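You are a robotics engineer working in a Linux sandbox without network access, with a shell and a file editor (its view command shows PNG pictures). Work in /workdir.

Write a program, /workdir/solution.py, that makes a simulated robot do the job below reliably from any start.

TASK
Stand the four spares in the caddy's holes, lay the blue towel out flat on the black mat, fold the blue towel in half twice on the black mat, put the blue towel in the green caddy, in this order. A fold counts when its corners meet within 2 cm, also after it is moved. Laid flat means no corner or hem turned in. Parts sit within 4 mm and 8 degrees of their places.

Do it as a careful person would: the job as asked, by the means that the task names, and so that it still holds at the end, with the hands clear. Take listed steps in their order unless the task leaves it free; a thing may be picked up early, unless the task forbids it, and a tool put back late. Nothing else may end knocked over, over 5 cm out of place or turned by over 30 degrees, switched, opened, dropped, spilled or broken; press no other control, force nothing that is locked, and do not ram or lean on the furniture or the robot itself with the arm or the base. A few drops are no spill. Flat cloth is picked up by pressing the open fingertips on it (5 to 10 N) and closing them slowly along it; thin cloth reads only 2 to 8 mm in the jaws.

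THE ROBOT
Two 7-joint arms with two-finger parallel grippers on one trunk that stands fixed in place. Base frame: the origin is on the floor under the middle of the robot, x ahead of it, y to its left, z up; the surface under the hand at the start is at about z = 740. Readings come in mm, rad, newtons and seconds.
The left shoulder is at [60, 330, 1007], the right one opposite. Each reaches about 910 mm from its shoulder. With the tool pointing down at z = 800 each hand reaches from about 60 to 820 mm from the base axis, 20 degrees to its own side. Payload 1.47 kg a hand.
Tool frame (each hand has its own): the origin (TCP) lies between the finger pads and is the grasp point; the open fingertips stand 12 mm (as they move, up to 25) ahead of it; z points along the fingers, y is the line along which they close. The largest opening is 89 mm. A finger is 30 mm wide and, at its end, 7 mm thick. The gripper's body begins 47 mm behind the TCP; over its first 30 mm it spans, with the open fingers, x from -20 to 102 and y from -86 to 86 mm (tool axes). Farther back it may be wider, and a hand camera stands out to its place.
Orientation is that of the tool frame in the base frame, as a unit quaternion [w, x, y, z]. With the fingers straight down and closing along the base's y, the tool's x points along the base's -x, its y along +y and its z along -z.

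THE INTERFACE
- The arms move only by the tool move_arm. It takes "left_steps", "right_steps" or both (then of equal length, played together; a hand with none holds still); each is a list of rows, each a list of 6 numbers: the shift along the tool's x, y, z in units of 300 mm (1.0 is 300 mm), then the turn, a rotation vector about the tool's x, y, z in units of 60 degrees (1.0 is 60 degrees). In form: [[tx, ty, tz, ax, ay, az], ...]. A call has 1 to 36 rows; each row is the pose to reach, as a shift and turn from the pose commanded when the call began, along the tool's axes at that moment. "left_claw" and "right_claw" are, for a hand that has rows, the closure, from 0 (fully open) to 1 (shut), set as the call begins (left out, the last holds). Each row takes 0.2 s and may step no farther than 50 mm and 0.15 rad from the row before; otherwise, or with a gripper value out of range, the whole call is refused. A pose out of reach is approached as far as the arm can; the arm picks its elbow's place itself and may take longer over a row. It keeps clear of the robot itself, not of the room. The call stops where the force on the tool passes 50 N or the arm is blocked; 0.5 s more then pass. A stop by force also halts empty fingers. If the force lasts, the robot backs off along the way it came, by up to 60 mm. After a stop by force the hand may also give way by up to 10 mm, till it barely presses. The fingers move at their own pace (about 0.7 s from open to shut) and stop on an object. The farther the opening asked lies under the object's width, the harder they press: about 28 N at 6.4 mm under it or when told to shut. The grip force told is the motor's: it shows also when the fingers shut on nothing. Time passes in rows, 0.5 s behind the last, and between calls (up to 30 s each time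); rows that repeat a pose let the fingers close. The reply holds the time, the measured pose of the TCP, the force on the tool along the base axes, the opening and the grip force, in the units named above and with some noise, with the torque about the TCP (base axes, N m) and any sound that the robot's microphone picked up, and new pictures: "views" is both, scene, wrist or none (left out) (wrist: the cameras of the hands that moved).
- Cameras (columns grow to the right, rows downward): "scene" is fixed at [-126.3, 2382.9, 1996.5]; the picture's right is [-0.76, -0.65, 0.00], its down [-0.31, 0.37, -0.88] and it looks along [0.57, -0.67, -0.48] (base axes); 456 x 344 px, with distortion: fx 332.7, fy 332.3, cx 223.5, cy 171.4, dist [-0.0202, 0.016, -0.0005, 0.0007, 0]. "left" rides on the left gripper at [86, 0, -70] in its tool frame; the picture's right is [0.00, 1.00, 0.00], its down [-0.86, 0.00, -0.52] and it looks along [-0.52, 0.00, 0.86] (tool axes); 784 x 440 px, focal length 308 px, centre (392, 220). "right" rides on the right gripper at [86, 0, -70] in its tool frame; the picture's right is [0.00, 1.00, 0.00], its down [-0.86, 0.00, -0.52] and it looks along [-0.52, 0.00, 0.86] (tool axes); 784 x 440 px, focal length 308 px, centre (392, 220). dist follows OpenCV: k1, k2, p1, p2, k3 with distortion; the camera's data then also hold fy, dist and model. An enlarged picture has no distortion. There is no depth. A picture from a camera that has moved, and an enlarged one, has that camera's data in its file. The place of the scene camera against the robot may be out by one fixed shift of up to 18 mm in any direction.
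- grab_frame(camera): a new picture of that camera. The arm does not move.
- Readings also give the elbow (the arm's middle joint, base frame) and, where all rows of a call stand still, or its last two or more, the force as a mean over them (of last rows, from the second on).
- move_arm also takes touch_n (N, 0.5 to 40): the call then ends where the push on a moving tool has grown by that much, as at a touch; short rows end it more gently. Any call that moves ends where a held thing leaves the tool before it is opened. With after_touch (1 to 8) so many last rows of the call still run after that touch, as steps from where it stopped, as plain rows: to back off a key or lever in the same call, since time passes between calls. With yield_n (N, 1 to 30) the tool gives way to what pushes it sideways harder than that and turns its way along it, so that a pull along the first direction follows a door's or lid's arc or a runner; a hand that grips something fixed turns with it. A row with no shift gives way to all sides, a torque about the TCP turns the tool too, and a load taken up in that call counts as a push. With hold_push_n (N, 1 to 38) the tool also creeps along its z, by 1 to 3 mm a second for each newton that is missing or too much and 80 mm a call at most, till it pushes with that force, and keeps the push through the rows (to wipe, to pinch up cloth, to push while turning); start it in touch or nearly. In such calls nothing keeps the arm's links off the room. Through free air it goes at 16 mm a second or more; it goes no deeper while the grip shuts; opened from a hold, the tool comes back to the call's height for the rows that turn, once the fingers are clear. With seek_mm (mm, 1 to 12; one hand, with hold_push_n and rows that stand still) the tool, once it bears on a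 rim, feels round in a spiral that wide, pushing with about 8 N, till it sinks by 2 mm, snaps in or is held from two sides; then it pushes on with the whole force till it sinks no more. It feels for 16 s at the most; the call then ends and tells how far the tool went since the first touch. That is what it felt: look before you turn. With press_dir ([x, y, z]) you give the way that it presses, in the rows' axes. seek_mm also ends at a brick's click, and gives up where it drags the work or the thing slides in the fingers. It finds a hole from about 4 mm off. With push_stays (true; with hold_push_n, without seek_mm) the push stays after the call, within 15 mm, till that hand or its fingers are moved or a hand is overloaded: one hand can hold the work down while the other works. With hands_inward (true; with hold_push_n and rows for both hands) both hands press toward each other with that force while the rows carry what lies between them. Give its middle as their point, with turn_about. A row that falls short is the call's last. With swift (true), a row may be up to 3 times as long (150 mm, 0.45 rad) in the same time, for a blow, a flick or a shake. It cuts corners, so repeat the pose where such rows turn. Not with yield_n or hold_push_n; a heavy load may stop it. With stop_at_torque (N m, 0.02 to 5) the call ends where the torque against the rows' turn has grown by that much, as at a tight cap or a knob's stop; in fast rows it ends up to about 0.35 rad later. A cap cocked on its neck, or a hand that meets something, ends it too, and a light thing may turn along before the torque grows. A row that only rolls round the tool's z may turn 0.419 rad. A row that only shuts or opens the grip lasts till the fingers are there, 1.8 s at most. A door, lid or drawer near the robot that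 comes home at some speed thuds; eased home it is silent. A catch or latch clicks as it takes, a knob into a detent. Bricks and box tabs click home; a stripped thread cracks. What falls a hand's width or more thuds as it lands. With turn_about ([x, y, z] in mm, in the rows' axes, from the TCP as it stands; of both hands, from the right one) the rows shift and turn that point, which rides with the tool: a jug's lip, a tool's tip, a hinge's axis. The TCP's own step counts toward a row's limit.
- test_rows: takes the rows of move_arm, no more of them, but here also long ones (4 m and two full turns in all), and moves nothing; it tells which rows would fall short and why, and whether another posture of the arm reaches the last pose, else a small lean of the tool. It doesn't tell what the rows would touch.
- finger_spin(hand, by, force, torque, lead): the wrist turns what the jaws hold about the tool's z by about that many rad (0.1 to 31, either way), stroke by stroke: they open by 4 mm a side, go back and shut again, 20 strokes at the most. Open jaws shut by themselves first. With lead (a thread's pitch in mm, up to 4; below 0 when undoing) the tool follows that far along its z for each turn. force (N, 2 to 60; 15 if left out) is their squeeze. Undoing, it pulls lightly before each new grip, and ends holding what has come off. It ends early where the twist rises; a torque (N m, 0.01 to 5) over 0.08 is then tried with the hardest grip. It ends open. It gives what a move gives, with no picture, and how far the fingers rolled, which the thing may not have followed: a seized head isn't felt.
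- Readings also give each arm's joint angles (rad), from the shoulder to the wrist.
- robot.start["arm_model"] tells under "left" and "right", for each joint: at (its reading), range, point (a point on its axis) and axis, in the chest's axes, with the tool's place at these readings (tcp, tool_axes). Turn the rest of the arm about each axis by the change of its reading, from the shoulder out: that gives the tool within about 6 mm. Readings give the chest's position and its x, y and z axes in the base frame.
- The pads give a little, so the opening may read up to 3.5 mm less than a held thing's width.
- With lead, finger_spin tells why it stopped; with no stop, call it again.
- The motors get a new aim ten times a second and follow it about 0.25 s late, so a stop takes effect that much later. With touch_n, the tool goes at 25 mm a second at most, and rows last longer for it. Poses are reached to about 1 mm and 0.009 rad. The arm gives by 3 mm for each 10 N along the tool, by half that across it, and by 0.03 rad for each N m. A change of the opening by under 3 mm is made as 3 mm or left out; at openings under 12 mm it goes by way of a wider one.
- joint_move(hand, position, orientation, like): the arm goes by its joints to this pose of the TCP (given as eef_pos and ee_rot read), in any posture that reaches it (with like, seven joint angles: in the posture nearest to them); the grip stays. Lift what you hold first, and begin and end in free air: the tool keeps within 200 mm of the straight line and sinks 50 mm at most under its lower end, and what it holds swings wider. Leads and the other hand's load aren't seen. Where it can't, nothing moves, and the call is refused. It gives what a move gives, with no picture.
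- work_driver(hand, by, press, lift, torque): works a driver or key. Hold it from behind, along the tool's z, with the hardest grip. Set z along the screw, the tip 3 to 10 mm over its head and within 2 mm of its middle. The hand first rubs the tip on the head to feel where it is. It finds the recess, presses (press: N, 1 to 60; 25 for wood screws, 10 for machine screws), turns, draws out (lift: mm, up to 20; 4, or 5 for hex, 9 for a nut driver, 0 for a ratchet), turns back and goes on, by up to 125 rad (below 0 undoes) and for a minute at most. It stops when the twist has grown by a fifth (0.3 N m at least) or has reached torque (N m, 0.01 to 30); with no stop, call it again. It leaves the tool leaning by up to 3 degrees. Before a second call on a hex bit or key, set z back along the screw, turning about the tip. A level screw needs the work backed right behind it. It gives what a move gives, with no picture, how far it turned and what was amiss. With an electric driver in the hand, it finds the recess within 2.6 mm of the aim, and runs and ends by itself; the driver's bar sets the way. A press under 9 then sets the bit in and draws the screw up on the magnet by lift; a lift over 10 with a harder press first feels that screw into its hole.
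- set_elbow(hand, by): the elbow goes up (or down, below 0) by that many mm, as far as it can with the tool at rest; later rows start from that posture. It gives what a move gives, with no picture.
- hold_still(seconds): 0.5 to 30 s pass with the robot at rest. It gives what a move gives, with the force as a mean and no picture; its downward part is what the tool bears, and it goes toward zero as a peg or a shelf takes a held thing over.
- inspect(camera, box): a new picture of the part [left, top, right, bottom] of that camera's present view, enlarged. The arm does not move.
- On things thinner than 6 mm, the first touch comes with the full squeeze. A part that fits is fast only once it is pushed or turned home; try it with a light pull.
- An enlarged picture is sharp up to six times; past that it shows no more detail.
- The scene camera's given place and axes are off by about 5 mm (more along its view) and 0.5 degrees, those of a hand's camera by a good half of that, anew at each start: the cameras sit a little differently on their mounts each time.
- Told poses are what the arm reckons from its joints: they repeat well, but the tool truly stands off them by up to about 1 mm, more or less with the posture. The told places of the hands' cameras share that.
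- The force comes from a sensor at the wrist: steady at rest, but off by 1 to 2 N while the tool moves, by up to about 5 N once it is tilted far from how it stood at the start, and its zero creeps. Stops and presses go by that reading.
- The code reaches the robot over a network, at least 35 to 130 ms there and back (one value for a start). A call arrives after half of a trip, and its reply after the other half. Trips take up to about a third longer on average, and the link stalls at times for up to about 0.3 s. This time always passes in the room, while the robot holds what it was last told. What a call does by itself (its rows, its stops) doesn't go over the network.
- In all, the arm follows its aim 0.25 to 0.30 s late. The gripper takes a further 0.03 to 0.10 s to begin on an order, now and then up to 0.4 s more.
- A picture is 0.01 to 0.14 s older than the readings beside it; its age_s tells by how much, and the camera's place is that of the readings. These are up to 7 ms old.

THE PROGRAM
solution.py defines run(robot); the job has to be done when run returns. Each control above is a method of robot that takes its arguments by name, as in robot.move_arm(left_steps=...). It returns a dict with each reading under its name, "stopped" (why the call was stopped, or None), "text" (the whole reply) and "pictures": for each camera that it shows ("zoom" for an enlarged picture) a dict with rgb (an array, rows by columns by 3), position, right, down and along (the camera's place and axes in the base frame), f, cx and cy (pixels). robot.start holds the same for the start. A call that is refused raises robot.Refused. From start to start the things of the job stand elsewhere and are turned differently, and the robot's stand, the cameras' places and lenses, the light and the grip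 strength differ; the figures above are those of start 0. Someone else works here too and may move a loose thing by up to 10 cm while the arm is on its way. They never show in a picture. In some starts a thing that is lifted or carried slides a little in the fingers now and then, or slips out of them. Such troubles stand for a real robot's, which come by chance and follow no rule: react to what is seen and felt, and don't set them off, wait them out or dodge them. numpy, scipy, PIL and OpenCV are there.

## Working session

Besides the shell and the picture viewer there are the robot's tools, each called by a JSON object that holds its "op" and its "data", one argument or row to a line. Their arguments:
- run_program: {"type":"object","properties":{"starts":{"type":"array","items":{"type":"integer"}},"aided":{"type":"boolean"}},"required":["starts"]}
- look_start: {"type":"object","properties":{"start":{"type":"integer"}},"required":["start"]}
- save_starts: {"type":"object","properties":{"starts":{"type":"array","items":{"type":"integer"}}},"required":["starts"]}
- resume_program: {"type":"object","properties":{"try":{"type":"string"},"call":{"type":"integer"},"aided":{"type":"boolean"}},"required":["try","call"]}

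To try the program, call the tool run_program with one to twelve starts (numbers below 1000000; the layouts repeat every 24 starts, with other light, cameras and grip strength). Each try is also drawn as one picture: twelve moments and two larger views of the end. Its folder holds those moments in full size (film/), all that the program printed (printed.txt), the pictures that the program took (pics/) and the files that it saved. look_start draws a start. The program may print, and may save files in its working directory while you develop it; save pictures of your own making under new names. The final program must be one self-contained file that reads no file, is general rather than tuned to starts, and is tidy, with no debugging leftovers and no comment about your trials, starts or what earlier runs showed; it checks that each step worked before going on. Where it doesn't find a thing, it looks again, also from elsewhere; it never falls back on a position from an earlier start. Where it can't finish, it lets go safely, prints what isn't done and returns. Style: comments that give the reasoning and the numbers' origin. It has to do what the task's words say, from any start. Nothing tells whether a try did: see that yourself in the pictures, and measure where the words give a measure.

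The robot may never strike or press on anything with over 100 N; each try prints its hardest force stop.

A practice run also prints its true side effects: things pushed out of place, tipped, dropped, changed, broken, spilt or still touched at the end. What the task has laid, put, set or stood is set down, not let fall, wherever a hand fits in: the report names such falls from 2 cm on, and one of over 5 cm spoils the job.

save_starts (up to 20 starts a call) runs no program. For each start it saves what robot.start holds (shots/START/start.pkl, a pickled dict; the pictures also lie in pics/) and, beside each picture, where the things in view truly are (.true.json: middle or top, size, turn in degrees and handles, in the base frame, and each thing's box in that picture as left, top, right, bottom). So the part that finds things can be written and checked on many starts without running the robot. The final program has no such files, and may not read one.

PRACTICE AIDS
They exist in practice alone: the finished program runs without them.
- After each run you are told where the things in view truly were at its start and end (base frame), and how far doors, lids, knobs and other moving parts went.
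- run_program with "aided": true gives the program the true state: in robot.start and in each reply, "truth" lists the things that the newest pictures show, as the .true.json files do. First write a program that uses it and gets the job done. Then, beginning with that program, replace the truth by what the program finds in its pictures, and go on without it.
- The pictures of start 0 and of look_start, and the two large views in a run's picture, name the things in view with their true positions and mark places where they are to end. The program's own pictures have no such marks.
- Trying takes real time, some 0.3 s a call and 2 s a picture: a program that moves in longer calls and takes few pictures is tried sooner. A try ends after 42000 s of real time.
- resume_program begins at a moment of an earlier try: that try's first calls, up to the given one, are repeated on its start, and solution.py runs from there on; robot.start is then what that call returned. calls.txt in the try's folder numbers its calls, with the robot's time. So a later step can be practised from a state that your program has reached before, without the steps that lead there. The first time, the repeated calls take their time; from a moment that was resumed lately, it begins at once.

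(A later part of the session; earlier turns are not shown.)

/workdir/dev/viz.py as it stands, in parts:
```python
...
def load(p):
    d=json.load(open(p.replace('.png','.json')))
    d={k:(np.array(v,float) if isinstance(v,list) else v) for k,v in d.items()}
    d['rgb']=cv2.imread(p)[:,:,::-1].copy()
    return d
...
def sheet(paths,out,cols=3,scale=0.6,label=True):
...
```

View /tmp/o.png

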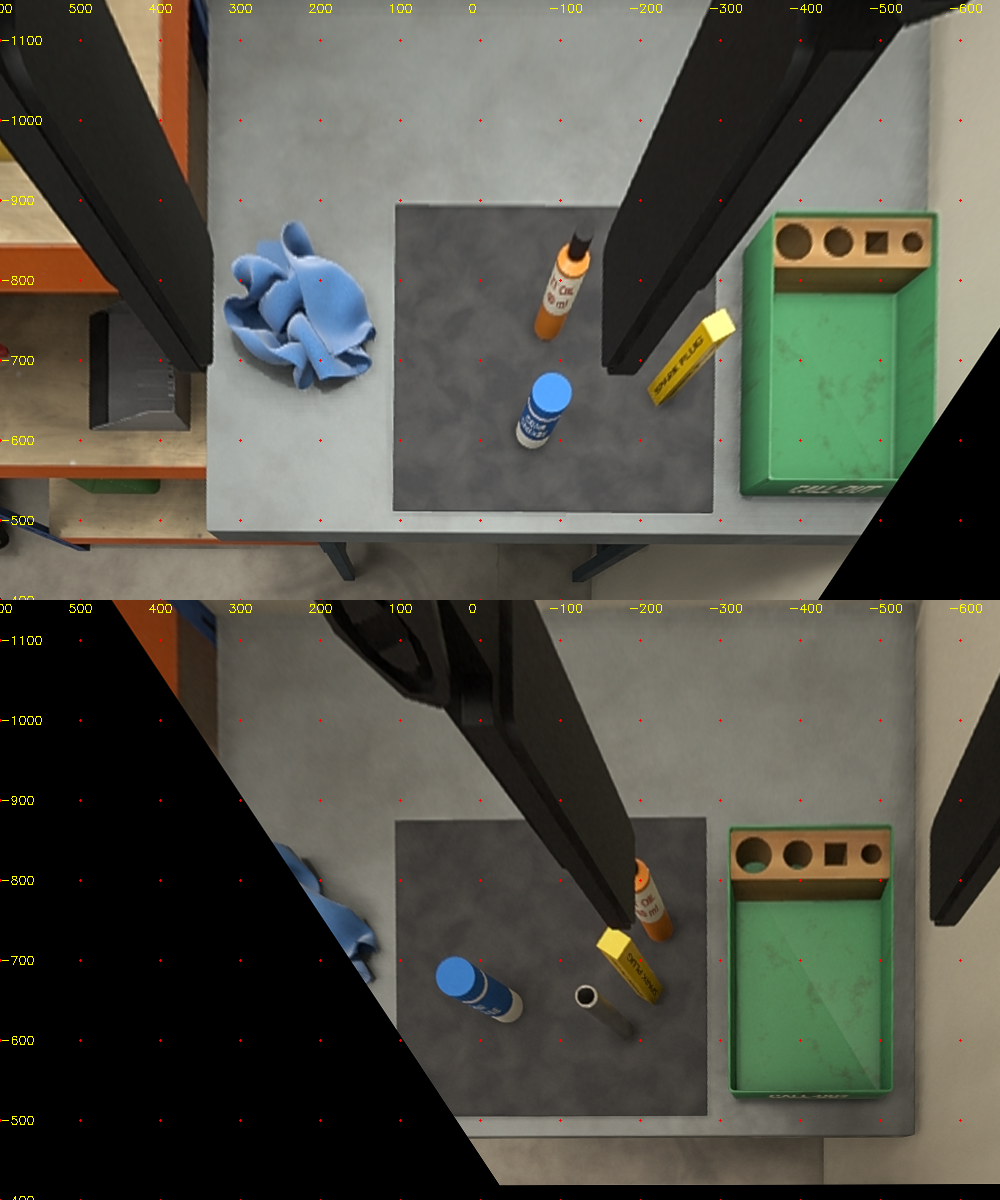

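View /tmp/s.png

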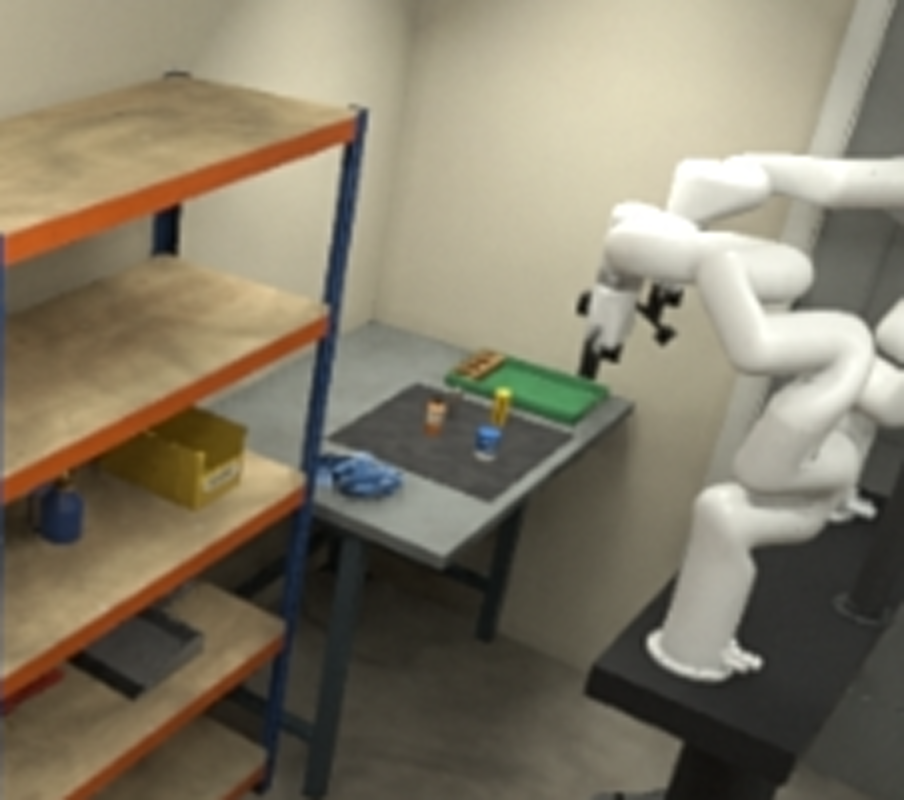

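```bash
cd /workdir/dev; cat > lib0.py <<'E'
import time
import numpy as np
import cv2
from scipy.spatial.transform import Rotation as Rot
np.set_printoptions(precision=1, suppress=True, linewidth=160)
UP = np.array([0., 0., 1.])

def unit(v):
    v = np.asarray(v, float); return v / np.linalg.norm(v)
def rotv(v): return Rot.from_rotvec(v).as_matrix()
def logr(R): return Rot.from_matrix(R).as_rotvec()
def rz(d): return rotv([0, 0, np.radians(d)])
def quat(R):
    x, y, z, w = Rot.from_matrix(R).as_quat(); return [float(w), float(x), float(y), float(z)]
def unquat(q): return Rot.from_quat([q[1], q[2], q[3], q[0]]).as_matrix()

def ori(heading=0., tilt=0., roll=0.):
    """fingers lean by tilt toward heading; roll 0: camera on the far (upper) side"""
    return rz(heading) @ rotv([0, -np.radians(tilt), 0]) @ np.diag([1., -1, -1]) @ rz(roll)

class Kin:
    def __init__(s, model, chest):
        s.q0 = np.array(model['at']); s.lim = np.array(model['range'])
        s.pt = np.array(model['point']) + chest; s.ax = np.array([unit(a) for a in model['axis']])
        s.p0 = np.array(model['tcp']) + chest
        s.R0 = Rot.from_matrix(np.array(model['tool_axes']).T).as_matrix()
    def fk(s, q):
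        Rs = Rot.from_rotvec(s.ax * (np.asarray(q) - s.q0)[:, None]).as_matrix()
        R = np.eye(3); t = np.zeros(3); pts = []; axs = []
        for i in range(7):
            pts.append(R @ s.pt[i] + t); axs.append(R @ s.ax[i])
            t = t + R @ (s.pt[i] - Rs[i] @ s.pt[i]); R = R @ Rs[i]
        return R @ s.p0 + t, R @ s.R0, np.array(pts), np.array(axs)
    def ik(s, p, R, q, it=100):
        q = np.array(q, float)
        for _ in range(it):
            P, Q, pts, axs = s.fk(q)
            e = np.r_[p - P, 200 * logr(R @ Q.T)]
            if np.linalg.norm(e) < 0.2: break
            J = np.vstack([np.cross(axs, P - pts).T, 200 * axs.T])
            d = J.T @ np.linalg.solve(J @ J.T + 100 * np.eye(6), e)
            q = np.clip(q + d * min(1, 0.3 / np.abs(d).max()), s.lim[:, 0] + .03, s.lim[:, 1] - .03)
        return q, np.linalg.norm(e)

class Bot:
    def __init__(s, robot):
        s.r = robot; s.last = robot.start; s.truth = {}
        s.note(robot.start)
    def note(s, rep):
        if 'left_eef_pos' in rep: s.last = rep
        for t in rep.get('truth', None) or []:
            s.truth[t['name'] + ('T' if 'top' in t else '')] = t
        return rep
    def pos(s, h): return np.array(s.last[h + '_eef_pos'], float)
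    def rot(s, h): return unquat(s.last[h + '_ee_rot'])
    def q(s, h): return np.array(s.last[h + '_joint angles'])
    def force(s, h): return np.array(s.last[h + '_ft_force'])
    def opening(s, h): return s.last[h + '_opening']
    def play(s, paths, claws={}, **kw):
        n = len(next(iter(paths.values())))
        for i in range(0, n, 36):
            a = {}
            for h, path in paths.items():
                p0, R0 = s.pos(h), s.rot(h)
                a[h + '_steps'] = [list(map(float, np.r_[R0.T @ (p - p0) / 300, logr(R0.T @ R) / np.radians(60)])) for p, R in path[i:i + 36]]
                if h in claws: a[h + '_claw'] = float(claws[h])
            rep = s.note(s.r.move_arm(**a, **kw))
            if rep['stopped']: break
        return rep
    def go(s, step=35., turn=0.12, claws={}, hold=0, **kw):
        goals = {h: kw.pop(h) for h in ('left', 'right') if h in kw}
        goals = {h: (g if isinstance(g, list) else [g]) for h, g in goals.items()}
        cur = {h: (s.pos(h), s.rot(h)) for h in goals}
        paths = {h: [] for h in goals}
        for k in range(max(len(g) for g in goals.values())):
            nxt = {}
            for h, g in goals.items():
                p, R = g[min(k, len(g) - 1)]
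                nxt[h] = (cur[h][0] if p is None else np.array(p, float), cur[h][1] if R is None else R)
            n = max(int(np.ceil(max(np.linalg.norm(nxt[h][0] - cur[h][0]) / step, np.linalg.norm(logr(cur[h][1].T @ nxt[h][1])) / turn, 1e-6))) for h in goals)
            for h in goals:
                w = logr(cur[h][1].T @ nxt[h][1])
                paths[h] += [(cur[h][0] + (nxt[h][0] - cur[h][0]) * i / n, cur[h][1] @ rotv(w * i / n)) for i in range(1, n + 1)]
            cur = nxt
        for h in paths: paths[h] += [paths[h][-1]] * hold
        rep = s.play(paths, claws, **kw)
        for h in goals:
            e = s.pos(h) - cur[h][0]; a = np.degrees(np.linalg.norm(logr(s.rot(h).T @ cur[h][1])))
            print(f"t={rep['clock']:.1f} {h} at {s.pos(h)} err {e} {a:.1f}deg open {s.opening(h)} F {s.force(h)} q {np.round(s.q(h),2).tolist()} stop={rep['stopped']}")
        return rep
    def jm(s, h, p, R, like=None):
        kw = {} if like is None else {'like': [float(x) for x in like]}
        rep = s.note(s.r.joint_move(hand=h, position=[float(x) for x in p], orientation=quat(R), **kw))
        print(f"t={rep['clock']:.1f} jm {h} at {s.pos(h)} q {s.q(h).tolist()} elbow {rep[h+'_elbow']} stop={rep['stopped']}")
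        return rep
    def snap(s, cam):
        return s.note(s.r.grab_frame(camera=cam))['pictures'][cam]
    def zoom(s, cam, box):
        return s.note(s.r.inspect(camera=cam, box=[int(b) for b in box]))['pictures']['zoom']
E
cat > k1.py <<'E'
from lib0 import *
import pickle
np.set_printoptions(precision=2)
for s in range(24):
    st=pickle.load(open(f'../shots/{s}/start.pkl','rb'))
    print(s,st['left_joint angles'],st['right_joint angles'])
st=pickle.load(open(f'../shots/1/start.pkl','rb'))
K={h:Kin(st['arm_model'][h],np.array(st['chest position'])) for h in ('left','right')}
for h in K:
    print(K[h].fk(np.zeros(7)))
for h,p,R in [('right',(600,-200,1000),ori(0,31)),('left',(600,150,1000),ori(0,31)),('right',(795,-478,830),ori(0,30)),('right',(795,-478,830),ori(0,20)),('right',(795,-340,800),ori(0,20))]:
    q,e=K[h].ik(np.array(p),R,[0.3,0,0,1.5,0,1.2,0]); print(h,p,q,e,K[h].fk(q)[2][[3,4,6]].round())
E
python3 k1.py
```

```text
0 [0.476, -0.086, 0.038, 2.061, 0.003, 1.166, -2.628] [-1.531, -0.508, 1.347, 1.96, 0.511, 1.339, 2.798]
1 [0.693, -0.194, -0.229, 2.149, -0.047, 1.183, -2.656] [0.881, -0.492, -0.476, 2.203, -0.222, 1.389, -2.646]
2 [0.749, -0.283, -0.101, 2.0, -0.03, 1.422, -2.485] [1.25, -0.246, -0.92, 2.08, -0.209, 1.218, -2.723]
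3 [0.494, -0.049, 0.054, 1.993, 0.002, 1.196, -2.592] [0.82, -0.309, -0.595, 2.135, -0.18, 1.271, -2.841]
4 [0.482, -0.089, 0.042, 1.967, 0.003, 1.264, -2.62] [0.82, -0.532, -0.44, 2.197, -0.22, 1.436, -2.674]
5 [0.717, -0.147, -0.209, 1.932, -0.031, 1.356, -2.625] [-1.744, -0.431, 1.456, 1.927, 0.447, 1.297, 2.71]
6 [0.689, -0.25, -0.244, 2.122, -0.063, 1.26, -2.67] [1.133, -0.412, -0.661, 2.215, -0.262, 1.271, -2.55]
7 [0.695, -0.236, -0.241, 2.082, -0.059, 1.29, -2.662] [0.873, -0.513, -0.466, 2.157, -0.223, 1.454, -2.655]
8 [0.667, -0.265, -0.021, 2.009, -0.007, 1.396, -2.496] [0.885, -0.511, -0.471, 2.14, -0.225, 1.468, -2.651]
9 [1.07, -0.436, -0.4, 2.105, -0.168, 1.443, -2.417] [-1.126, -0.66, 0.904, 2.175, 0.508, 1.435, 2.726]
10 [0.737, -0.25, -0.073, 2.005, -0.017, 1.386, -2.473] [0.96, -0.473, -0.52, 2.162, -0.236, 1.403, -2.616]
11 [0.237, 0.054, 0.279, 1.773, -0.016, 1.318, -2.621] [0.979, -0.442, -0.513, 2.061, -0.215, 1.473, -2.615]
12 [0.773, -0.316, -0.134, 2.063, -0.044, 1.395, -2.489] [-1.145, -0.653, 0.977, 2.208, 0.539, 1.37, 2.745]
13 [0.937, -0.37, -0.284, 2.068, -0.105, 1.433, -2.459] [1.419, -0.243, -1.192, 2.051, -0.243, 1.192, -2.813]
14 [0.719, -0.143, -0.209, 1.93, -0.03, 1.349, -2.621] [0.829, -0.506, -0.452, 2.255, -0.218, 1.356, -2.667]
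15 [0.696, -0.185, -0.225, 2.129, -0.045, 1.192, -2.651] [-1.141, -0.656, 0.965, 2.21, 0.538, 1.375, 2.738]
16 [0.737, -0.248, -0.073, 1.963, -0.019, 1.426, -2.473] [0.747, -0.55, -0.4, 2.236, -0.206, 1.422, -2.709]
17 [0.895, -0.154, -0.384, 2.047, -0.061, 1.237, -2.606] [1.038, -0.398, -0.557, 2.082, -0.209, 1.405, -2.59]
18 [0.478, -0.089, 0.045, 1.969, 0.003, 1.26, -2.618] [-1.403, -0.463, 1.176, 1.962, 0.433, 1.388, 2.791]
19 [0.482, -0.082, 0.049, 1.887, 0.003, 1.337, -2.611] [0.747, -0.525, -0.394, 2.236, -0.197, 1.4, -2.707]
20 [0.799, -0.178, -0.304, 2.025, -0.054, 1.288, -2.625] [-1.14, -0.675, 0.932, 2.22, 0.536, 1.393, 2.709]
21 [0.457, -0.093, 0.047, 2.105, 0.005, 1.129, -2.637] [0.766, -0.552, -0.4, 2.164, -0.208, 1.492, -2.709]
22 [0.695, -0.229, -0.028, 1.95, -0.007, 1.422, -2.477] [1.086, -0.457, -0.609, 2.145, -0.26, 1.386, -2.566]
23 [0.702, -0.208, -0.23, 2.046, -0.049, 1.299, -2.653] [1.159, -0.269, -0.986, 2.135, -0.243, 1.169, -2.855]
(array([ -40.92,  330.14, 1889.43]), array([[-1., -0.,  0.],
       [ 0., -1.,  0.],
       [ 0.,  0.,  1.]]), array([[  60.1 ,  330.  , 1007.1 ],
       [  60.1 ,  330.  , 1007.1 ],
       [  60.08,  330.  , 1300.1 ],
       [ 112.59,  329.95, 1300.14],
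       [  35.13,  330.03, 1642.67],
       [  35.13,  330.03, 1642.67],
       [ -40.88,  330.06, 1739.63]]), array([[ 0.,  0., -1.],
       [-0.,  1.,  0.],
       [ 0., -0., -1.],
       [-0.,  1., -0.],
       [-0., -0., -1.],
       [-0.,  1., -0.],
       [-0., -0., -1.]]))
(array([ -40.89, -329.91, 1889.25]), array([[-1.,  0., -0.],
       [-0., -1., -0.],
       [-0., -0.,  1.]]), array([[  60.1 , -330.  , 1007.1 ],
       [  60.1 , -330.  , 1007.1 ],
       [  60.08, -329.96, 1300.11],
       [ 112.62, -329.98, 1300.05],
       [  35.11, -330.01, 1642.49],
       [  35.11, -330.01, 1642.49],
       [ -40.92, -329.98, 1739.45]]), array([[ 0.,  0.,  1.],
       [-0.,  1.,  0.],
       [-0.,  0.,  1.],
       [-0.,  1.,  0.],
       [ 0., -0.,  1.],
       [-0.,  1.,  0.],
       [-0., -0.,  1.]]))
right (600, -200, 1000) [ 0.23 -0.04  0.03  2.2  -0.29  0.47  0.48] 0.002399945379997235 [[  98. -320. 1302.]
 [ 415. -236. 1177.]
 [ 523. -200. 1128.]]
left (600, 150, 1000) [ 0.28  0.01  0.07  2.13 -0.37  0.52  0.64] 0.0013602042043762788 [[ 111.  311. 1300.]
 [ 421.  195. 1180.]
 [ 523.  150. 1128.]]
right (795, -478, 830) [-0.12  0.83 -0.11  1.43  0.44  0.4  -0.54] 0.03340082494339502 [[ 309. -366. 1167.]
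 [ 615. -439. 1011.]
 [ 720. -478.  960.]]
right (795, -478, 830) [-0.1   0.91 -0.18  1.2   0.32  0.71 -0.39] 0.024133397021534844 [[ 321. -365. 1146.]
 [ 645. -449. 1038.]
 [ 744. -478.  971.]]
right (795, -340, 800) [ 0.07  0.89 -0.12  1.34  0.16  0.58 -0.1 ] 0.005185680601268658 [[ 320. -318. 1151.]
 [ 640. -332. 1006.]
 [ 744. -340.  941.]]
```

```bash
cd /workdir/dev; cat > e1.py <<'E'
def run(robot):
    b=Bot(robot)
    t0=time.time()
    b.jm('right',(520,-250,1050),ori(0,31),[0.2,-0.2,0,2.2,-0.2,0.5,0.4])
    b.jm('left',(520,150,1050),ori(0,31),[0.3,-0.2,0,2.2,-0.3,0.5,0.6])
    print('real',time.time()-t0)
    r=b.go(right=((600,-150,1020),ori(0,31)),left=((640,200,900),ori(0,31)),views='both')
    print(r['text']); print(r.keys())
    b.zoom('left',(196,110,588,330))
    b.zoom('left',(296,166,488,274))
    b.go(right=((680,-390,900),ori(0,31)),views='wrist')
    b.zoom('right',(196,110,588,330))
    b.go(right=((600,-350,1000),ori(-30,70)),left=((550,200,1000),ori(30,70)),views='wrist')
    b.go(right=((600,-200,920),ori(0,60)),left=((500,200,1050),ori(0,31)),views='wrist')
    print(robot.test_rows(right_steps=[[0,0,1.5,0,0,0]])['text'])
    print('real',time.time()-t0)
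E
cat > mk.sh <<'E'
#!/bin/bash
cd /workdir/dev; cat "$@" > ../solution.py; python3 -m py_compile ../solution.py
E
chmod +x mk.sh; ./mk.sh lib0.py e1.py
```

```text
(no output)
```

{"op": "run_program", "data": {
  "starts": [0],
  "aided": true
}}

```text
start 0: the program ran to its end; ended at 20 s after 10 calls; force stops 0; side effects: none; picture: runs/004_start0/film.png
truly, at the start (base frame, mm): grease pot middle [671.0, -43.0, 770.0], turned -97.0 degrees; oil phial middle [623.0, -106.0, 785.0], turned -69.0 degrees; plug carton middle [727.0, -104.0, 780.0], turned -80.0 degrees; tube spanner middle [583.0, -192.0, 778.0], turned -89.0 degrees; blue towel middle [727.0, 218.0, 759.0], its own corners [[699.0, 221.0, 741.0], [672.0, 152.0, 765.0], [665.0, 182.0, 772.0], [830.0, 277.0, 741.0]], 23% lying open; black mat top [690.0, -85.0, 743.0], turned -90.0 degrees; green caddy top [648.0, -405.0, 744.0], turned -90.0 degrees; green caddy middle [675.0, -405.0, 757.0], turned -90.0 degrees
truly, at the end (base frame, mm): grease pot middle [671.0, -43.0, 770.0], turned -97.0 degrees; oil phial middle [623.0, -106.0, 785.0], turned -69.0 degrees; plug carton middle [727.0, -104.0, 780.0], turned -80.0 degrees; tube spanner middle [583.0, -192.0, 778.0], turned -89.0 degrees; blue towel middle [727.0, 218.0, 759.0], its own corners [[699.0, 221.0, 741.0], [672.0, 152.0, 765.0], [665.0, 182.0, 772.0], [830.0, 277.0, 741.0]], 23% lying open; black mat top [690.0, -85.0, 743.0], turned -90.0 degrees; green caddy top [648.0, -405.0, 744.0], turned -90.0 degrees; green caddy middle [675.0, -405.0, 757.0], turned -90.0 degrees
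 [ 0.2 -0.3  0.8] 0.3deg open 88.8 F [ 0.3 -0.2 -0.3] q [0.22, 0.24, -0.01, 2.16, -0.47, 0.24, 0.64] stop=None
t=10.5 right at [ 599.2 -149.8 1020.6] err [-0.8  0.2  0.6] 0.1deg open 88.8 F [ 0.8 -0.5 -0.3] q [0.2, -0.02, 0.16, 2.1, -0.34, 0.57, 0.61] stop=None
clock: 10.5
left_eef_pos: [640.2, 199.7, 900.8]
left_ee_rot: [-0.002, 0.963, -0.001, 0.268]
left_ft_force: [0.3, -0.2, -0.3]
left_ft_torque: [0.03, -0.01, -0.01]
left_opening: 88.8
left_grip_force: 0.1
left_joint angles: [0.216, 0.237, -0.007, 2.157, -0.473, 0.241, 0.639]
left_elbow: [177.0, 305.0, 1280.1]
right_eef_pos: [599.2, -149.8, 1020.6]
right_ee_rot: [0.001, 0.964, 0.0, 0.267]
right_ft_force: [0.8, -0.5, -0.3]
right_ft_torque: [0.11, 0.08, 0.04]
right_opening: 88.8
right_grip_force: 0.0
right_joint angles: [0.201, -0.017, 0.164, 2.1, -0.342, 0.574, 0.607]
right_elbow: [104.0, -312.0, 1301.0]
left joints allow a turn about the tool's z of: [4.014, -3.491]
right joints allow a turn about the tool's z of: [2.443, -3.665]
chest position: [0.1, -0.1, 1007.1]
chest axes: [[1.0, 0.0, 0.0], [0.0, 1.0, 0.0], [0.0, 0.0, 1.0]]
dict_keys(['stopped', 'text', 'clock', 'left_eef_pos', 'left_ee_rot', 'left_ft_force', 'left_ft_torque', 'left_opening', 'left_grip_force', 'left_joint angles', 'left_elbow', 'right_eef_pos', 'right_ee_rot', 'right_ft_force', 'right_ft_torque', 'right_opening', 'right_grip_force', 'right_joint angles', 'right_elbow', "left joints allow a turn about the tool's z of", "right joints allow a turn about the tool's z of", 'chest position', 'chest axes', 'truth', 'pictures'])
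t=13.8 right at [ 680.8 -388.2  899.2] err [ 0.8  1.8 -0.8] 0.0deg open 88.8 F [ 0.7 -0.4 -0.4] q [-0.2, 0.32, 0.11, 2.07, 0.09, 0.22, -0.19] stop=None
t=16.8 left at [ 549.4  199.4 1001. ] err [-0.6 -0.6  1. ] 0.2deg open 88.8 F [-0.1 -0.3 -0.3] q [0.7, -0.09, -0.1, 2.4, -1.6, 1.02, 2.24] stop=None
t=16.8 right at [ 600.  -351.8  999.1] err [ 0.  -1.8 -0.9] 0.2deg open 88.8 F [ 1.1 -0.4 -0.3] q [1.64, 0.87, -1.56, 2.58, 0.26, -0.35, 0.77] stop=None
t=19.8 left at [ 501.2  200.6 1048. ] err [ 1.2  0.6 -2. ] 0.3deg open 88.8 F [ 0.2 -0.3 -0.4] q [0.92, -0.48, -0.51, 2.38, -0.65, 0.76, 0.79] stop=None
t=19.8 right at [ 600.4 -200.1  920.8] err [ 0.4 -0.1  0.8] 0.3deg open 88.8 F [ 1.4 -0.6 -0.4] q [1.48, 0.6, -1.25, 2.56, -0.1, -0.61, 0.71] stop=None
right hand would fall short: row 1 (row 1: the arm is stretched; short by 85.0 mm and 0.0 rad; no clear posture reaches the last pose from here)
real 16.363588094711304
```

```bash
cd /workdir; ls runs/004_start0 runs/004_start0/pics; cat runs/004_start0/calls.txt; head -5 runs/004_start0/printed.txt
```

```text
runs/004_start0:
calls.txt
film
film.png
pics
printed.txt
solution.py

runs/004_start0/pics:
000_left.json
000_left.png
000_right.json
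000_right.png
000_scene.json
000_scene.png
004_left.json
004_left.png
004_right.json
004_right.png
004_scene.json
004_scene.png
005_zoom.json
005_zoom.png
006_zoom.json
006_zoom.png
007_right.json
007_right.png
008_zoom.json
008_zoom.png
009_left.json
009_left.png
009_right.json
009_right.png
011_left.json
011_left.png
011_right.json
011_right.png
1 3.5 s joint_move
2 8.0 s joint_move
3 10.5 s move_arm
4 10.6 s inspect
5 10.6 s inspect
6 13.8 s move_arm
7 13.8 s inspect
8 16.8 s move_arm
9 19.8 s move_arm
10 19.9 s test_rows
t=3.5 jm right at [ 520.3 -250.2 1049.9] q [0.201, -0.403, 0.002, 2.405, -0.18, 0.616, 0.321] elbow [-5.0, -342.8, 1297.1] stop=None
t=8.0 jm left at [ 519.6  150.3 1049.9] q [0.328, -0.29, 0.103, 2.292, -0.305, 0.661, 0.63] elbow [26.1, 336.0, 1303.1] stop=None
real 5.171061038970947
t=10.5 left at [640.2 199.7 900.8] err [ 0.2 -0.3  0.8] 0.3deg open 88.8 F [ 0.3 -0.2 -0.3] q [0.22, 0.24, -0.01, 2.16, -0.47, 0.24, 0.64] stop=None
t=10.5 right at [ 599.2 -149.8 1020.6] err [-0.8  0.2  0.6] 0.1deg open 88.8 F [ 0.8 -0.5 -0.3] q [0.2, -0.02, 0.16, 2.1, -0.34, 0.57, 0.61] stop=None
```

View /workdir/runs/004_start0/film.png

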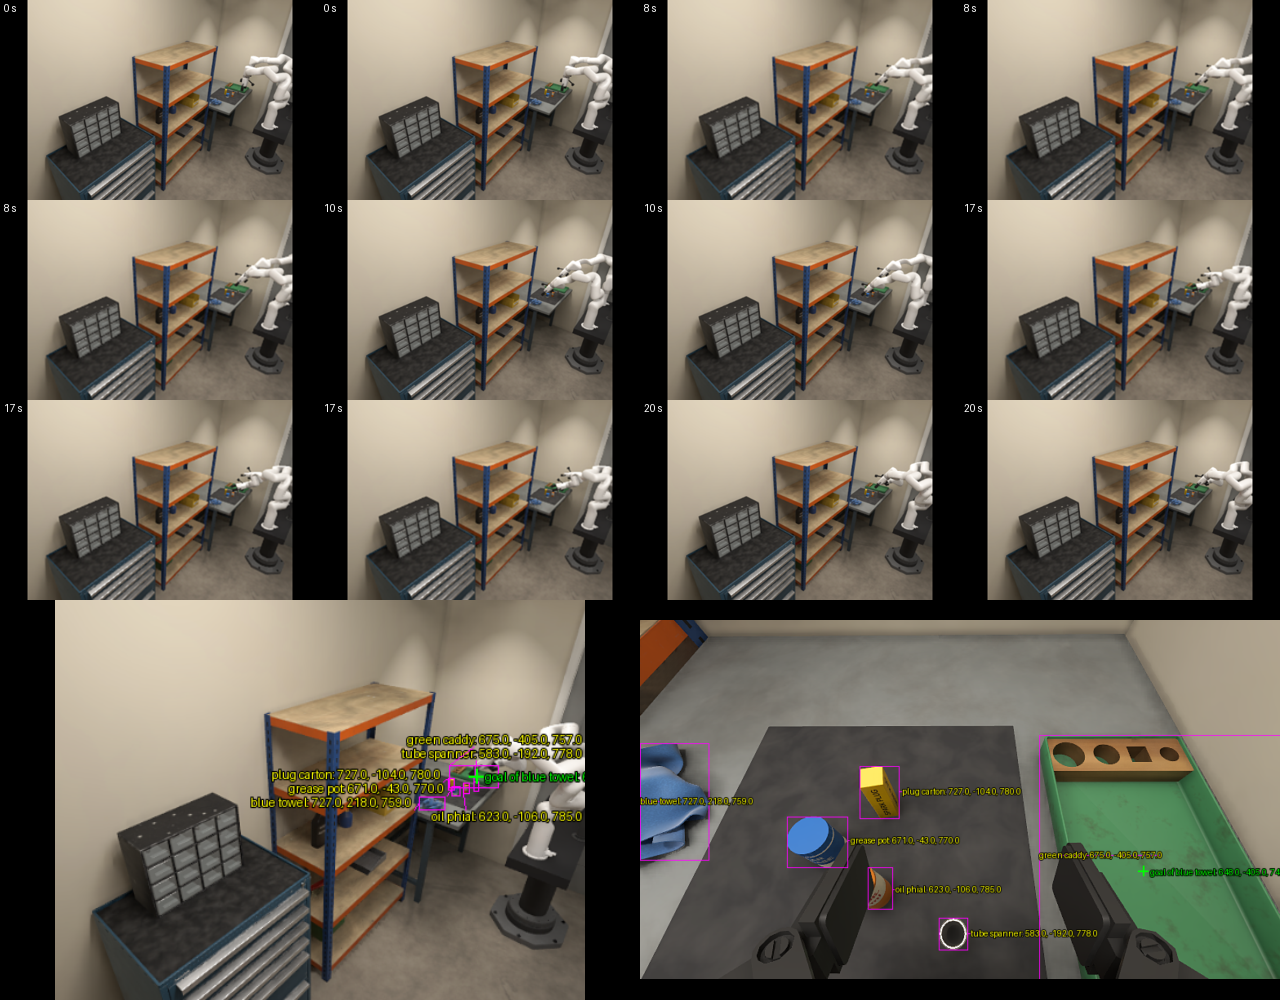

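```bash
cd /workdir/dev; python3 - <<'E'
from viz import *
d='../runs/004_start0/pics/'
sheet([d+n+'.png' for n in ['004_left','004_right','005_zoom','006_zoom','007_right','008_zoom','009_left','009_right']],'/tmp/a.png',2,1.0)
for n in ['005_zoom','006_zoom']: print(cv2.imread(d+n+'.png').shape, open(d+n+'.json').read())
E
```

```text
(440, 784, 3) {"position": [677.0, 198.2, 1005.9], "right": [-0.0014, -1.0, -0.0029], "down": [-1.0, 0.0014, 0.0019], "along": [-0.0019, 0.0029, -1.0], "f": 615.3, "cx": 392.0, "cy": 220.0, "age_s": 0.042}
(440, 784, 3) {"position": [677.0, 198.3, 1005.9], "right": [-0.0013, -1.0, -0.0029], "down": [-1.0, 0.0013, 0.002], "along": [-0.002, 0.0029, -1.0], "f": 1253.4, "cx": 392.0, "cy": 220.0, "age_s": 0.036}
```

View /tmp/a.png

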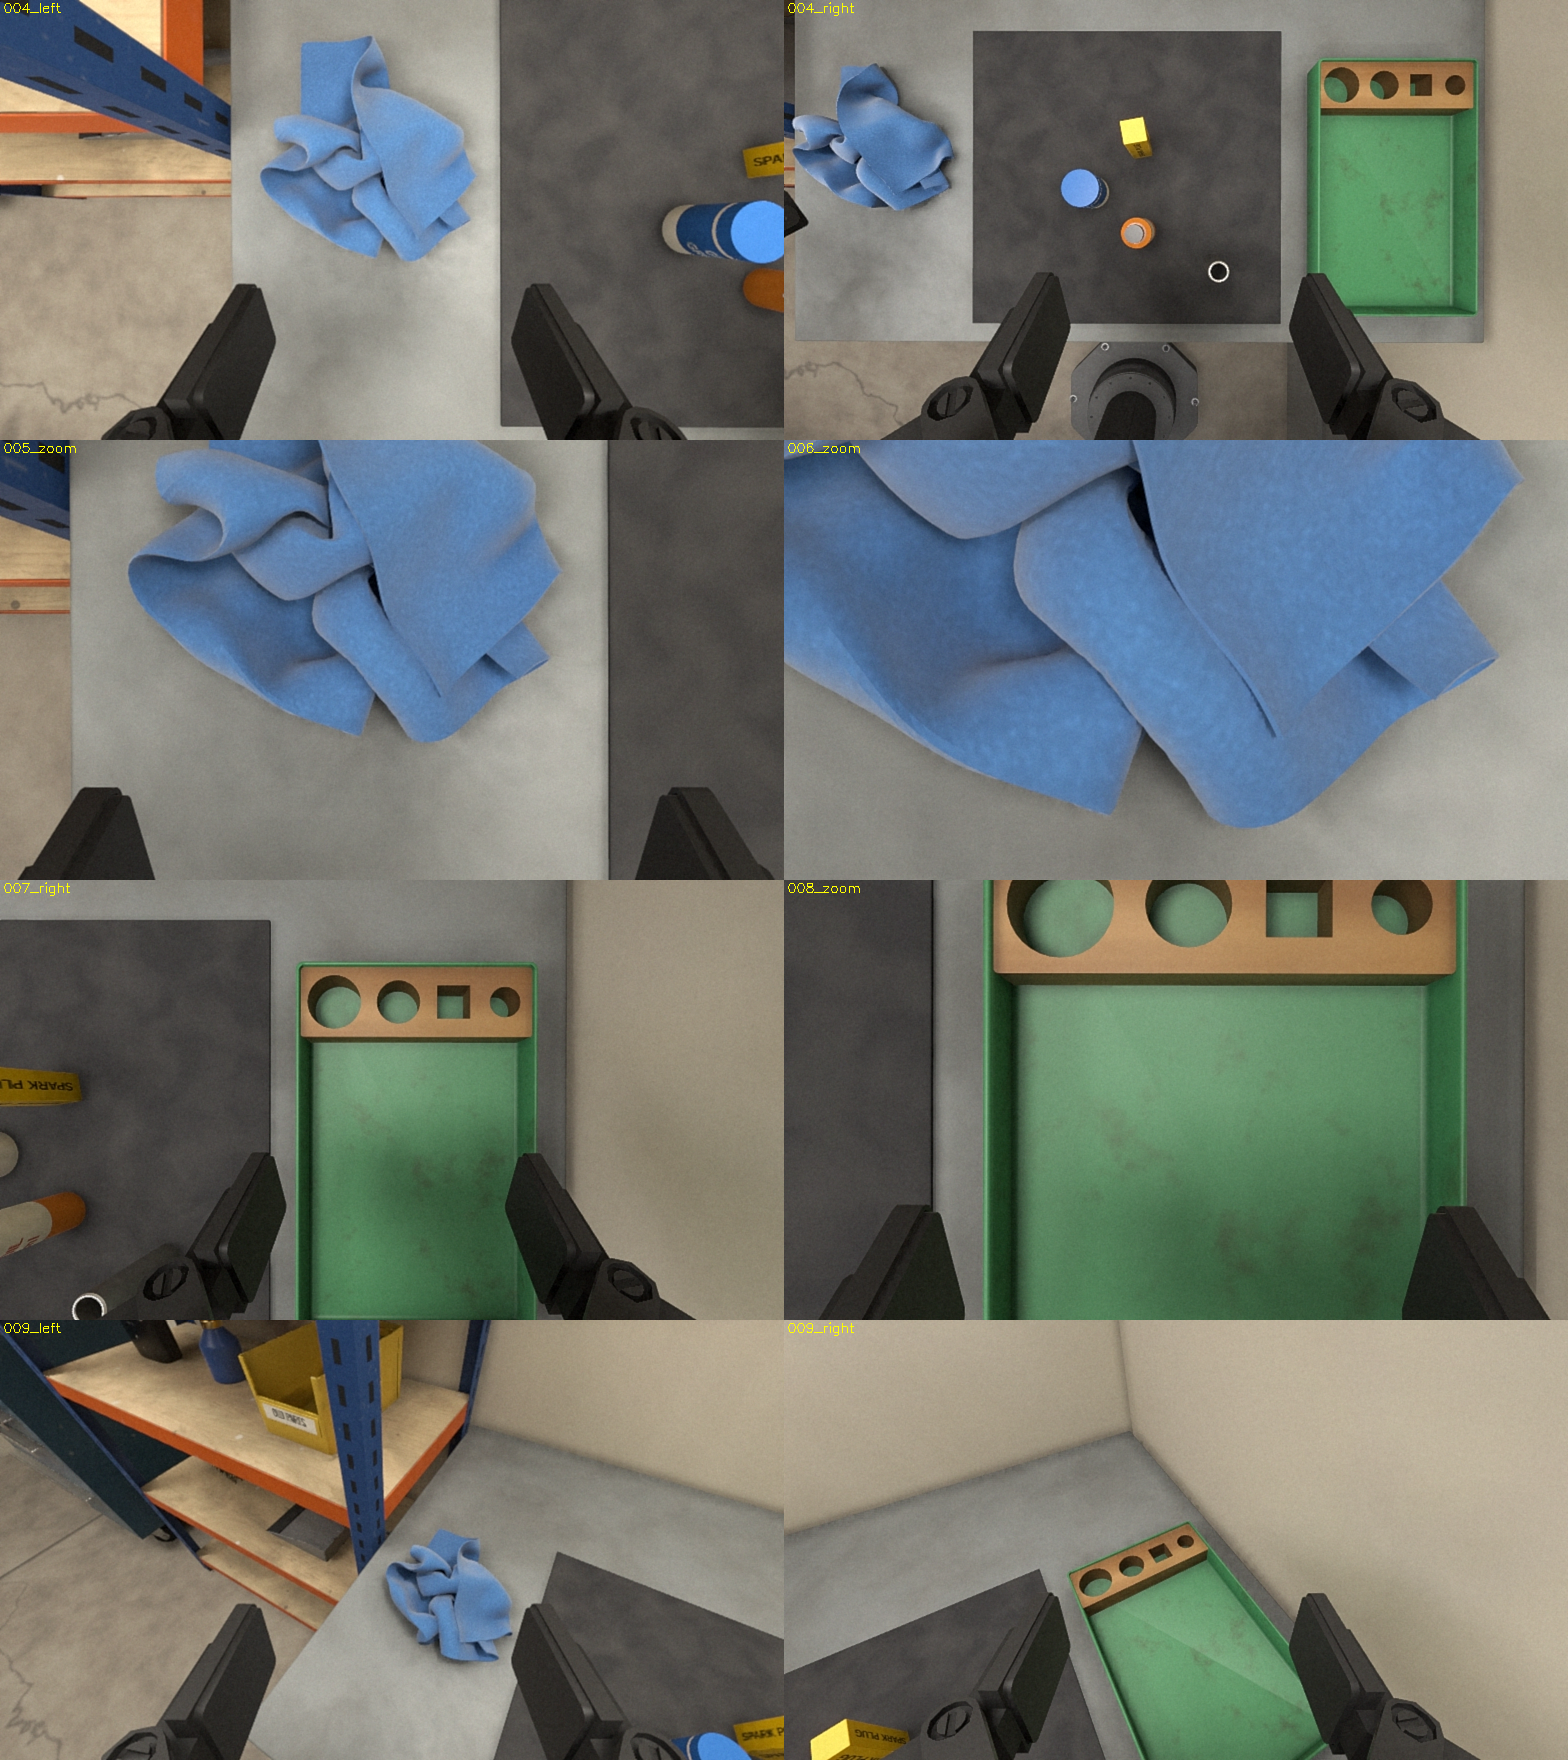

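```bash
cd /workdir/dev; cat >> lib0.py <<'E'
    def towel(s):
        t = s.truth.get('blue towel')
        print('   TOWEL', t and {k: t[k] for k in t if k not in ('name', 'box')})
        return t and np.array(t['own_corners'])
    def grip(s, h, c, n=4, **kw):
        rep = s.play({h: [(s.pos(h), s.rot(h))] * n}, {h: c}, **kw)
        print(f"t={rep['clock']:.1f} grip {h} {c} open {s.opening(h)} f {rep[h+'_grip_force']} F {s.force(h)} at {s.pos(h)} stop={rep['stopped']}")
        return rep
E
cat > e2.py <<'E'
def run(robot):
    b=Bot(robot)
    t0=time.time()
    b.jm('right',(520,-250,1050),ori(0,31),[0.2,-0.2,0,2.2,-0.2,0.5,0.4])
    b.jm('left',(520,150,1050),ori(0,31),[0.3,-0.2,0,2.2,-0.3,0.5,0.6])
    R=ori(0,10)
    b.go(left=((710,190,850),R),claws={'left':0.3},views='wrist')
    b.go(left=((720,190,765),R),step=15,views='wrist')
    b.grip('left',1,views='wrist')
    print('real',time.time()-t0)
    b.go(left=((700,190,1100),R),step=25,views='wrist'); b.towel()
    print('real',time.time()-t0)
    b.go(left=((600,100,1200),ori(-20,40)),right=((520,-200,1000),ori(70,90)),step=25,views='both'); b.towel()
    print('real',time.time()-t0)
    b.go(right=((520,-200,1000),ori(70,110)),step=25,views='wrist'); b.towel()
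    b.go(right=((400,-100,1000),ori(45,110)),step=25,views='wrist'); b.towel()
    print('real',time.time()-t0)
E
./mk.sh lib0.py e2.py
```

```text
(no output)
```

{"op": "run_program", "data": {
  "starts": [0],
  "aided": true
}}

```text
start 0: the program ran to its end; ended at 24 s after 9 calls; force stops 0; side effects: shop towel is still touched; picture: runs/005_start0/film.png
truly, at the start (base frame, mm): grease pot middle [671.0, -43.0, 770.0], turned -97.0 degrees; oil phial middle [623.0, -106.0, 785.0], turned -69.0 degrees; plug carton middle [727.0, -104.0, 780.0], turned -80.0 degrees; tube spanner middle [583.0, -192.0, 778.0], turned -89.0 degrees; blue towel middle [727.0, 218.0, 759.0], its own corners [[699.0, 221.0, 741.0], [672.0, 152.0, 765.0], [665.0, 182.0, 772.0], [830.0, 277.0, 741.0]], 23% lying open; black mat top [690.0, -85.0, 743.0], turned -90.0 degrees; green caddy top [648.0, -405.0, 744.0], turned -90.0 degrees; green caddy middle [675.0, -405.0, 757.0], turned -90.0 degrees
truly, at the end (base frame, mm): grease pot middle [671.0, -43.0, 770.0], turned -97.0 degrees; oil phial middle [623.0, -106.0, 785.0], turned -69.0 degrees; plug carton middle [727.0, -104.0, 780.0], turned -80.0 degrees; tube spanner middle [583.0, -192.0, 778.0], turned -89.0 degrees; blue towel middle [683.0, 165.0, 1078.0], its own corners [[639.0, 132.0, 958.0], [629.0, 133.0, 1094.0], [621.0, 147.0, 1125.0], [761.0, 174.0, 1013.0]], 12% lying open; black mat top [690.0, -85.0, 743.0], turned -90.0 degrees; green caddy top [648.0, -405.0, 744.0], turned -90.0 degrees; green caddy middle [675.0, -405.0, 757.0], turned -90.0 degrees
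.1] at [722.6 188.6 773.9] stop=None
real 35.48709750175476
t=18.3 left at [ 700.6  191.9 1091.6] err [ 0.6  1.9 -8.4] 0.4deg open 6.4 F [ 0.3 -0.3  0. ] q [0.19, 0.57, 0.06, 0.94, -0.07, 1.47, 0.24] stop=None
   TOWEL {'centre': [709.0, 203.0, 1042.0], 'corners': [[700.0, 264.0, 1012.0], [630.0, 189.0, 1055.0], [659.0, 152.0, 990.0], [790.0, 231.0, 1006.0]], 'top_z': 1107.0, 'own_corners': [[668.0, 165.0, 929.0], [661.0, 164.0, 1066.0], [656.0, 176.0, 1097.0], [782.0, 228.0, 969.0]], 'lies_open': 0.13}
real 63.5070366859436
t=20.9 left at [ 667.1  158.5 1127.2] err [ 67.1  58.5 -72.8] 24.0deg open 6.4 F [ 0.1 -0.3 -0.2] q [0.21, 0.28, 0.1, 1.35, -0.06, 1.18, 0.19] stop=stopped in row 6 (right hand): the arm was blocked; the commanded pose is now the measured one
t=20.9 right at [ 520.2 -224.2 1033.4] err [  0.2 -24.2  33.4] 59.6deg open 88.8 F [ 0.7 -0.8 -0.3] q [0.77, -0.52, -0.56, 2.68, 0.19, 0.08, -0.37] stop=stopped in row 6 (right hand): the arm was blocked; the commanded pose is now the measured one
   TOWEL {'centre': [683.0, 167.0, 1079.0], 'corners': [[712.0, 220.0, 1067.0], [603.0, 165.0, 1079.0], [628.0, 123.0, 1020.0], [771.0, 179.0, 1041.0]], 'top_z': 1145.0, 'own_corners': [[639.0, 133.0, 959.0], [629.0, 135.0, 1095.0], [620.0, 149.0, 1125.0], [767.0, 177.0, 1016.0]], 'lies_open': 0.13}
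real 81.96677994728088
t=22.6 right at [ 521.8 -214.6 1032.7] err [  1.8 -14.6  32.7] 71.9deg open 88.8 F [ 0.7 -0.8 -0.2] q [0.8, -0.51, -0.58, 2.68, 0.21, 0.04, -0.37] stop=stopped in row 2 (right hand): the arm was blocked; the commanded pose is now the measured one
   TOWEL {'centre': [683.0, 165.0, 1078.0], 'corners': [[711.0, 219.0, 1066.0], [603.0, 164.0, 1079.0], [628.0, 122.0, 1019.0], [767.0, 177.0, 1038.0]], 'top_z': 1145.0, 'own_corners': [[639.0, 133.0, 958.0], [629.0, 134.0, 1094.0], [620.0, 148.0, 1125.0], [763.0, 174.0, 1013.0]], 'lies_open': 0.12}
t=24.3 right at [ 519.8 -201.  1031.5] err [ 119.8 -101.    31.5] 60.5deg open 88.8 F [ 0.8 -0.8 -0.2] q [0.84, -0.5, -0.57, 2.7, 0.22, -0.01, -0.37] stop=stopped in row 2 (right hand): the arm was blocked (forearm on something outside); the commanded pose is now the measured one
   TOWEL {'centre': [683.0, 165.0, 1078.0], 'corners': [[712.0, 218.0, 1065.0], [603.0, 163.0, 1078.0], [628.0, 121.0, 1019.0], [766.0, 177.0, 1037.0]], 'top_z': 1144.0, 'own_corners': [[639.0, 132.0, 958.0], [629.0, 133.0, 1094.0], [620.0, 147.0, 1125.0], [761.0, 174.0, 1013.0]], 'lies_open': 0.12}
real 103.12915968894958
```

```bash
cd /workdir/dev; cat ../runs/005_start0/printed.txt | head -8; cat > sh.py <<'E'
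import sys
from viz import *
run=sys.argv[1]
d=[x for x in glob.glob(f'/workdir/runs/{run}*')]
cols=int(sys.argv[2]) if len(sys.argv)>2 else 3
scale=float(sys.argv[3]) if len(sys.argv)>3 else 0.65
lo=int(sys.argv[4]) if len(sys.argv)>4 else 1
hi=int(sys.argv[5]) if len(sys.argv)>5 else 9999
ps=[p for p in sorted(glob.glob(d[0]+'/pics/*.png')) if 'scene' not in p and lo<=int(os.path.basename(p).split('_')[0])<=hi]
print(len(ps),[os.path.basename(p) for p in ps])
sheet(ps,'/tmp/a.png',cols,scale)
E
python3 sh.py 005 3 0.65
```

```text
t=3.5 jm right at [ 520.4 -249.9 1049.8] q [0.201, -0.401, 0.003, 2.405, -0.187, 0.616, 0.332] elbow [-5.0, -342.8, 1297.1] stop=None
t=8.0 jm left at [ 519.5  150.2 1050.3] q [0.305, -0.29, 0.126, 2.29, -0.305, 0.665, 0.628] elbow [26.1, 334.0, 1303.1] stop=None
t=10.2 left at [710.5 189.3 849.2] err [ 0.5 -0.7 -0.8] 0.4deg open 62.0 F [ 0.2  0.3 -0.3] q [0.18, 0.66, 0.06, 1.5, -0.09, 0.82, 0.28] stop=None
t=12.0 left at [720.4 189.7 767.1] err [ 0.4 -0.3  2.1] 0.5deg open 62.4 F [0.1 0.1 3. ] q [0.19, 0.82, 0.04, 1.48, -0.11, 0.67, 0.3] stop=None
t=14.8 grip left 1 open 10.8 f 24.8 F [-1.3 -0.7 11.1] at [722.6 188.6 773.9] stop=None
real 35.48709750175476
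t=18.3 left at [ 700.6  191.9 1091.6] err [ 0.6  1.9 -8.4] 0.4deg open 6.4 F [ 0.3 -0.3  0. ] q [0.19, 0.57, 0.06, 0.94, -0.07, 1.47, 0.24] stop=None
   TOWEL {'centre': [709.0, 203.0, 1042.0], 'corners': [[700.0, 264.0, 1012.0], [630.0, 189.0, 1055.0], [659.0, 152.0, 990.0], [790.0, 231.0, 1006.0]], 'top_z': 1107.0, 'own_corners': [[668.0, 165.0, 929.0], [661.0, 164.0, 1066.0], [656.0, 176.0, 1097.0], [782.0, 228.0, 969.0]], 'lies_open': 0.13}
8 ['004_left.png', '005_left.png', '006_left.png', '008_left.png', '009_left.png', '009_right.png', '010_right.png', '011_right.png']
```

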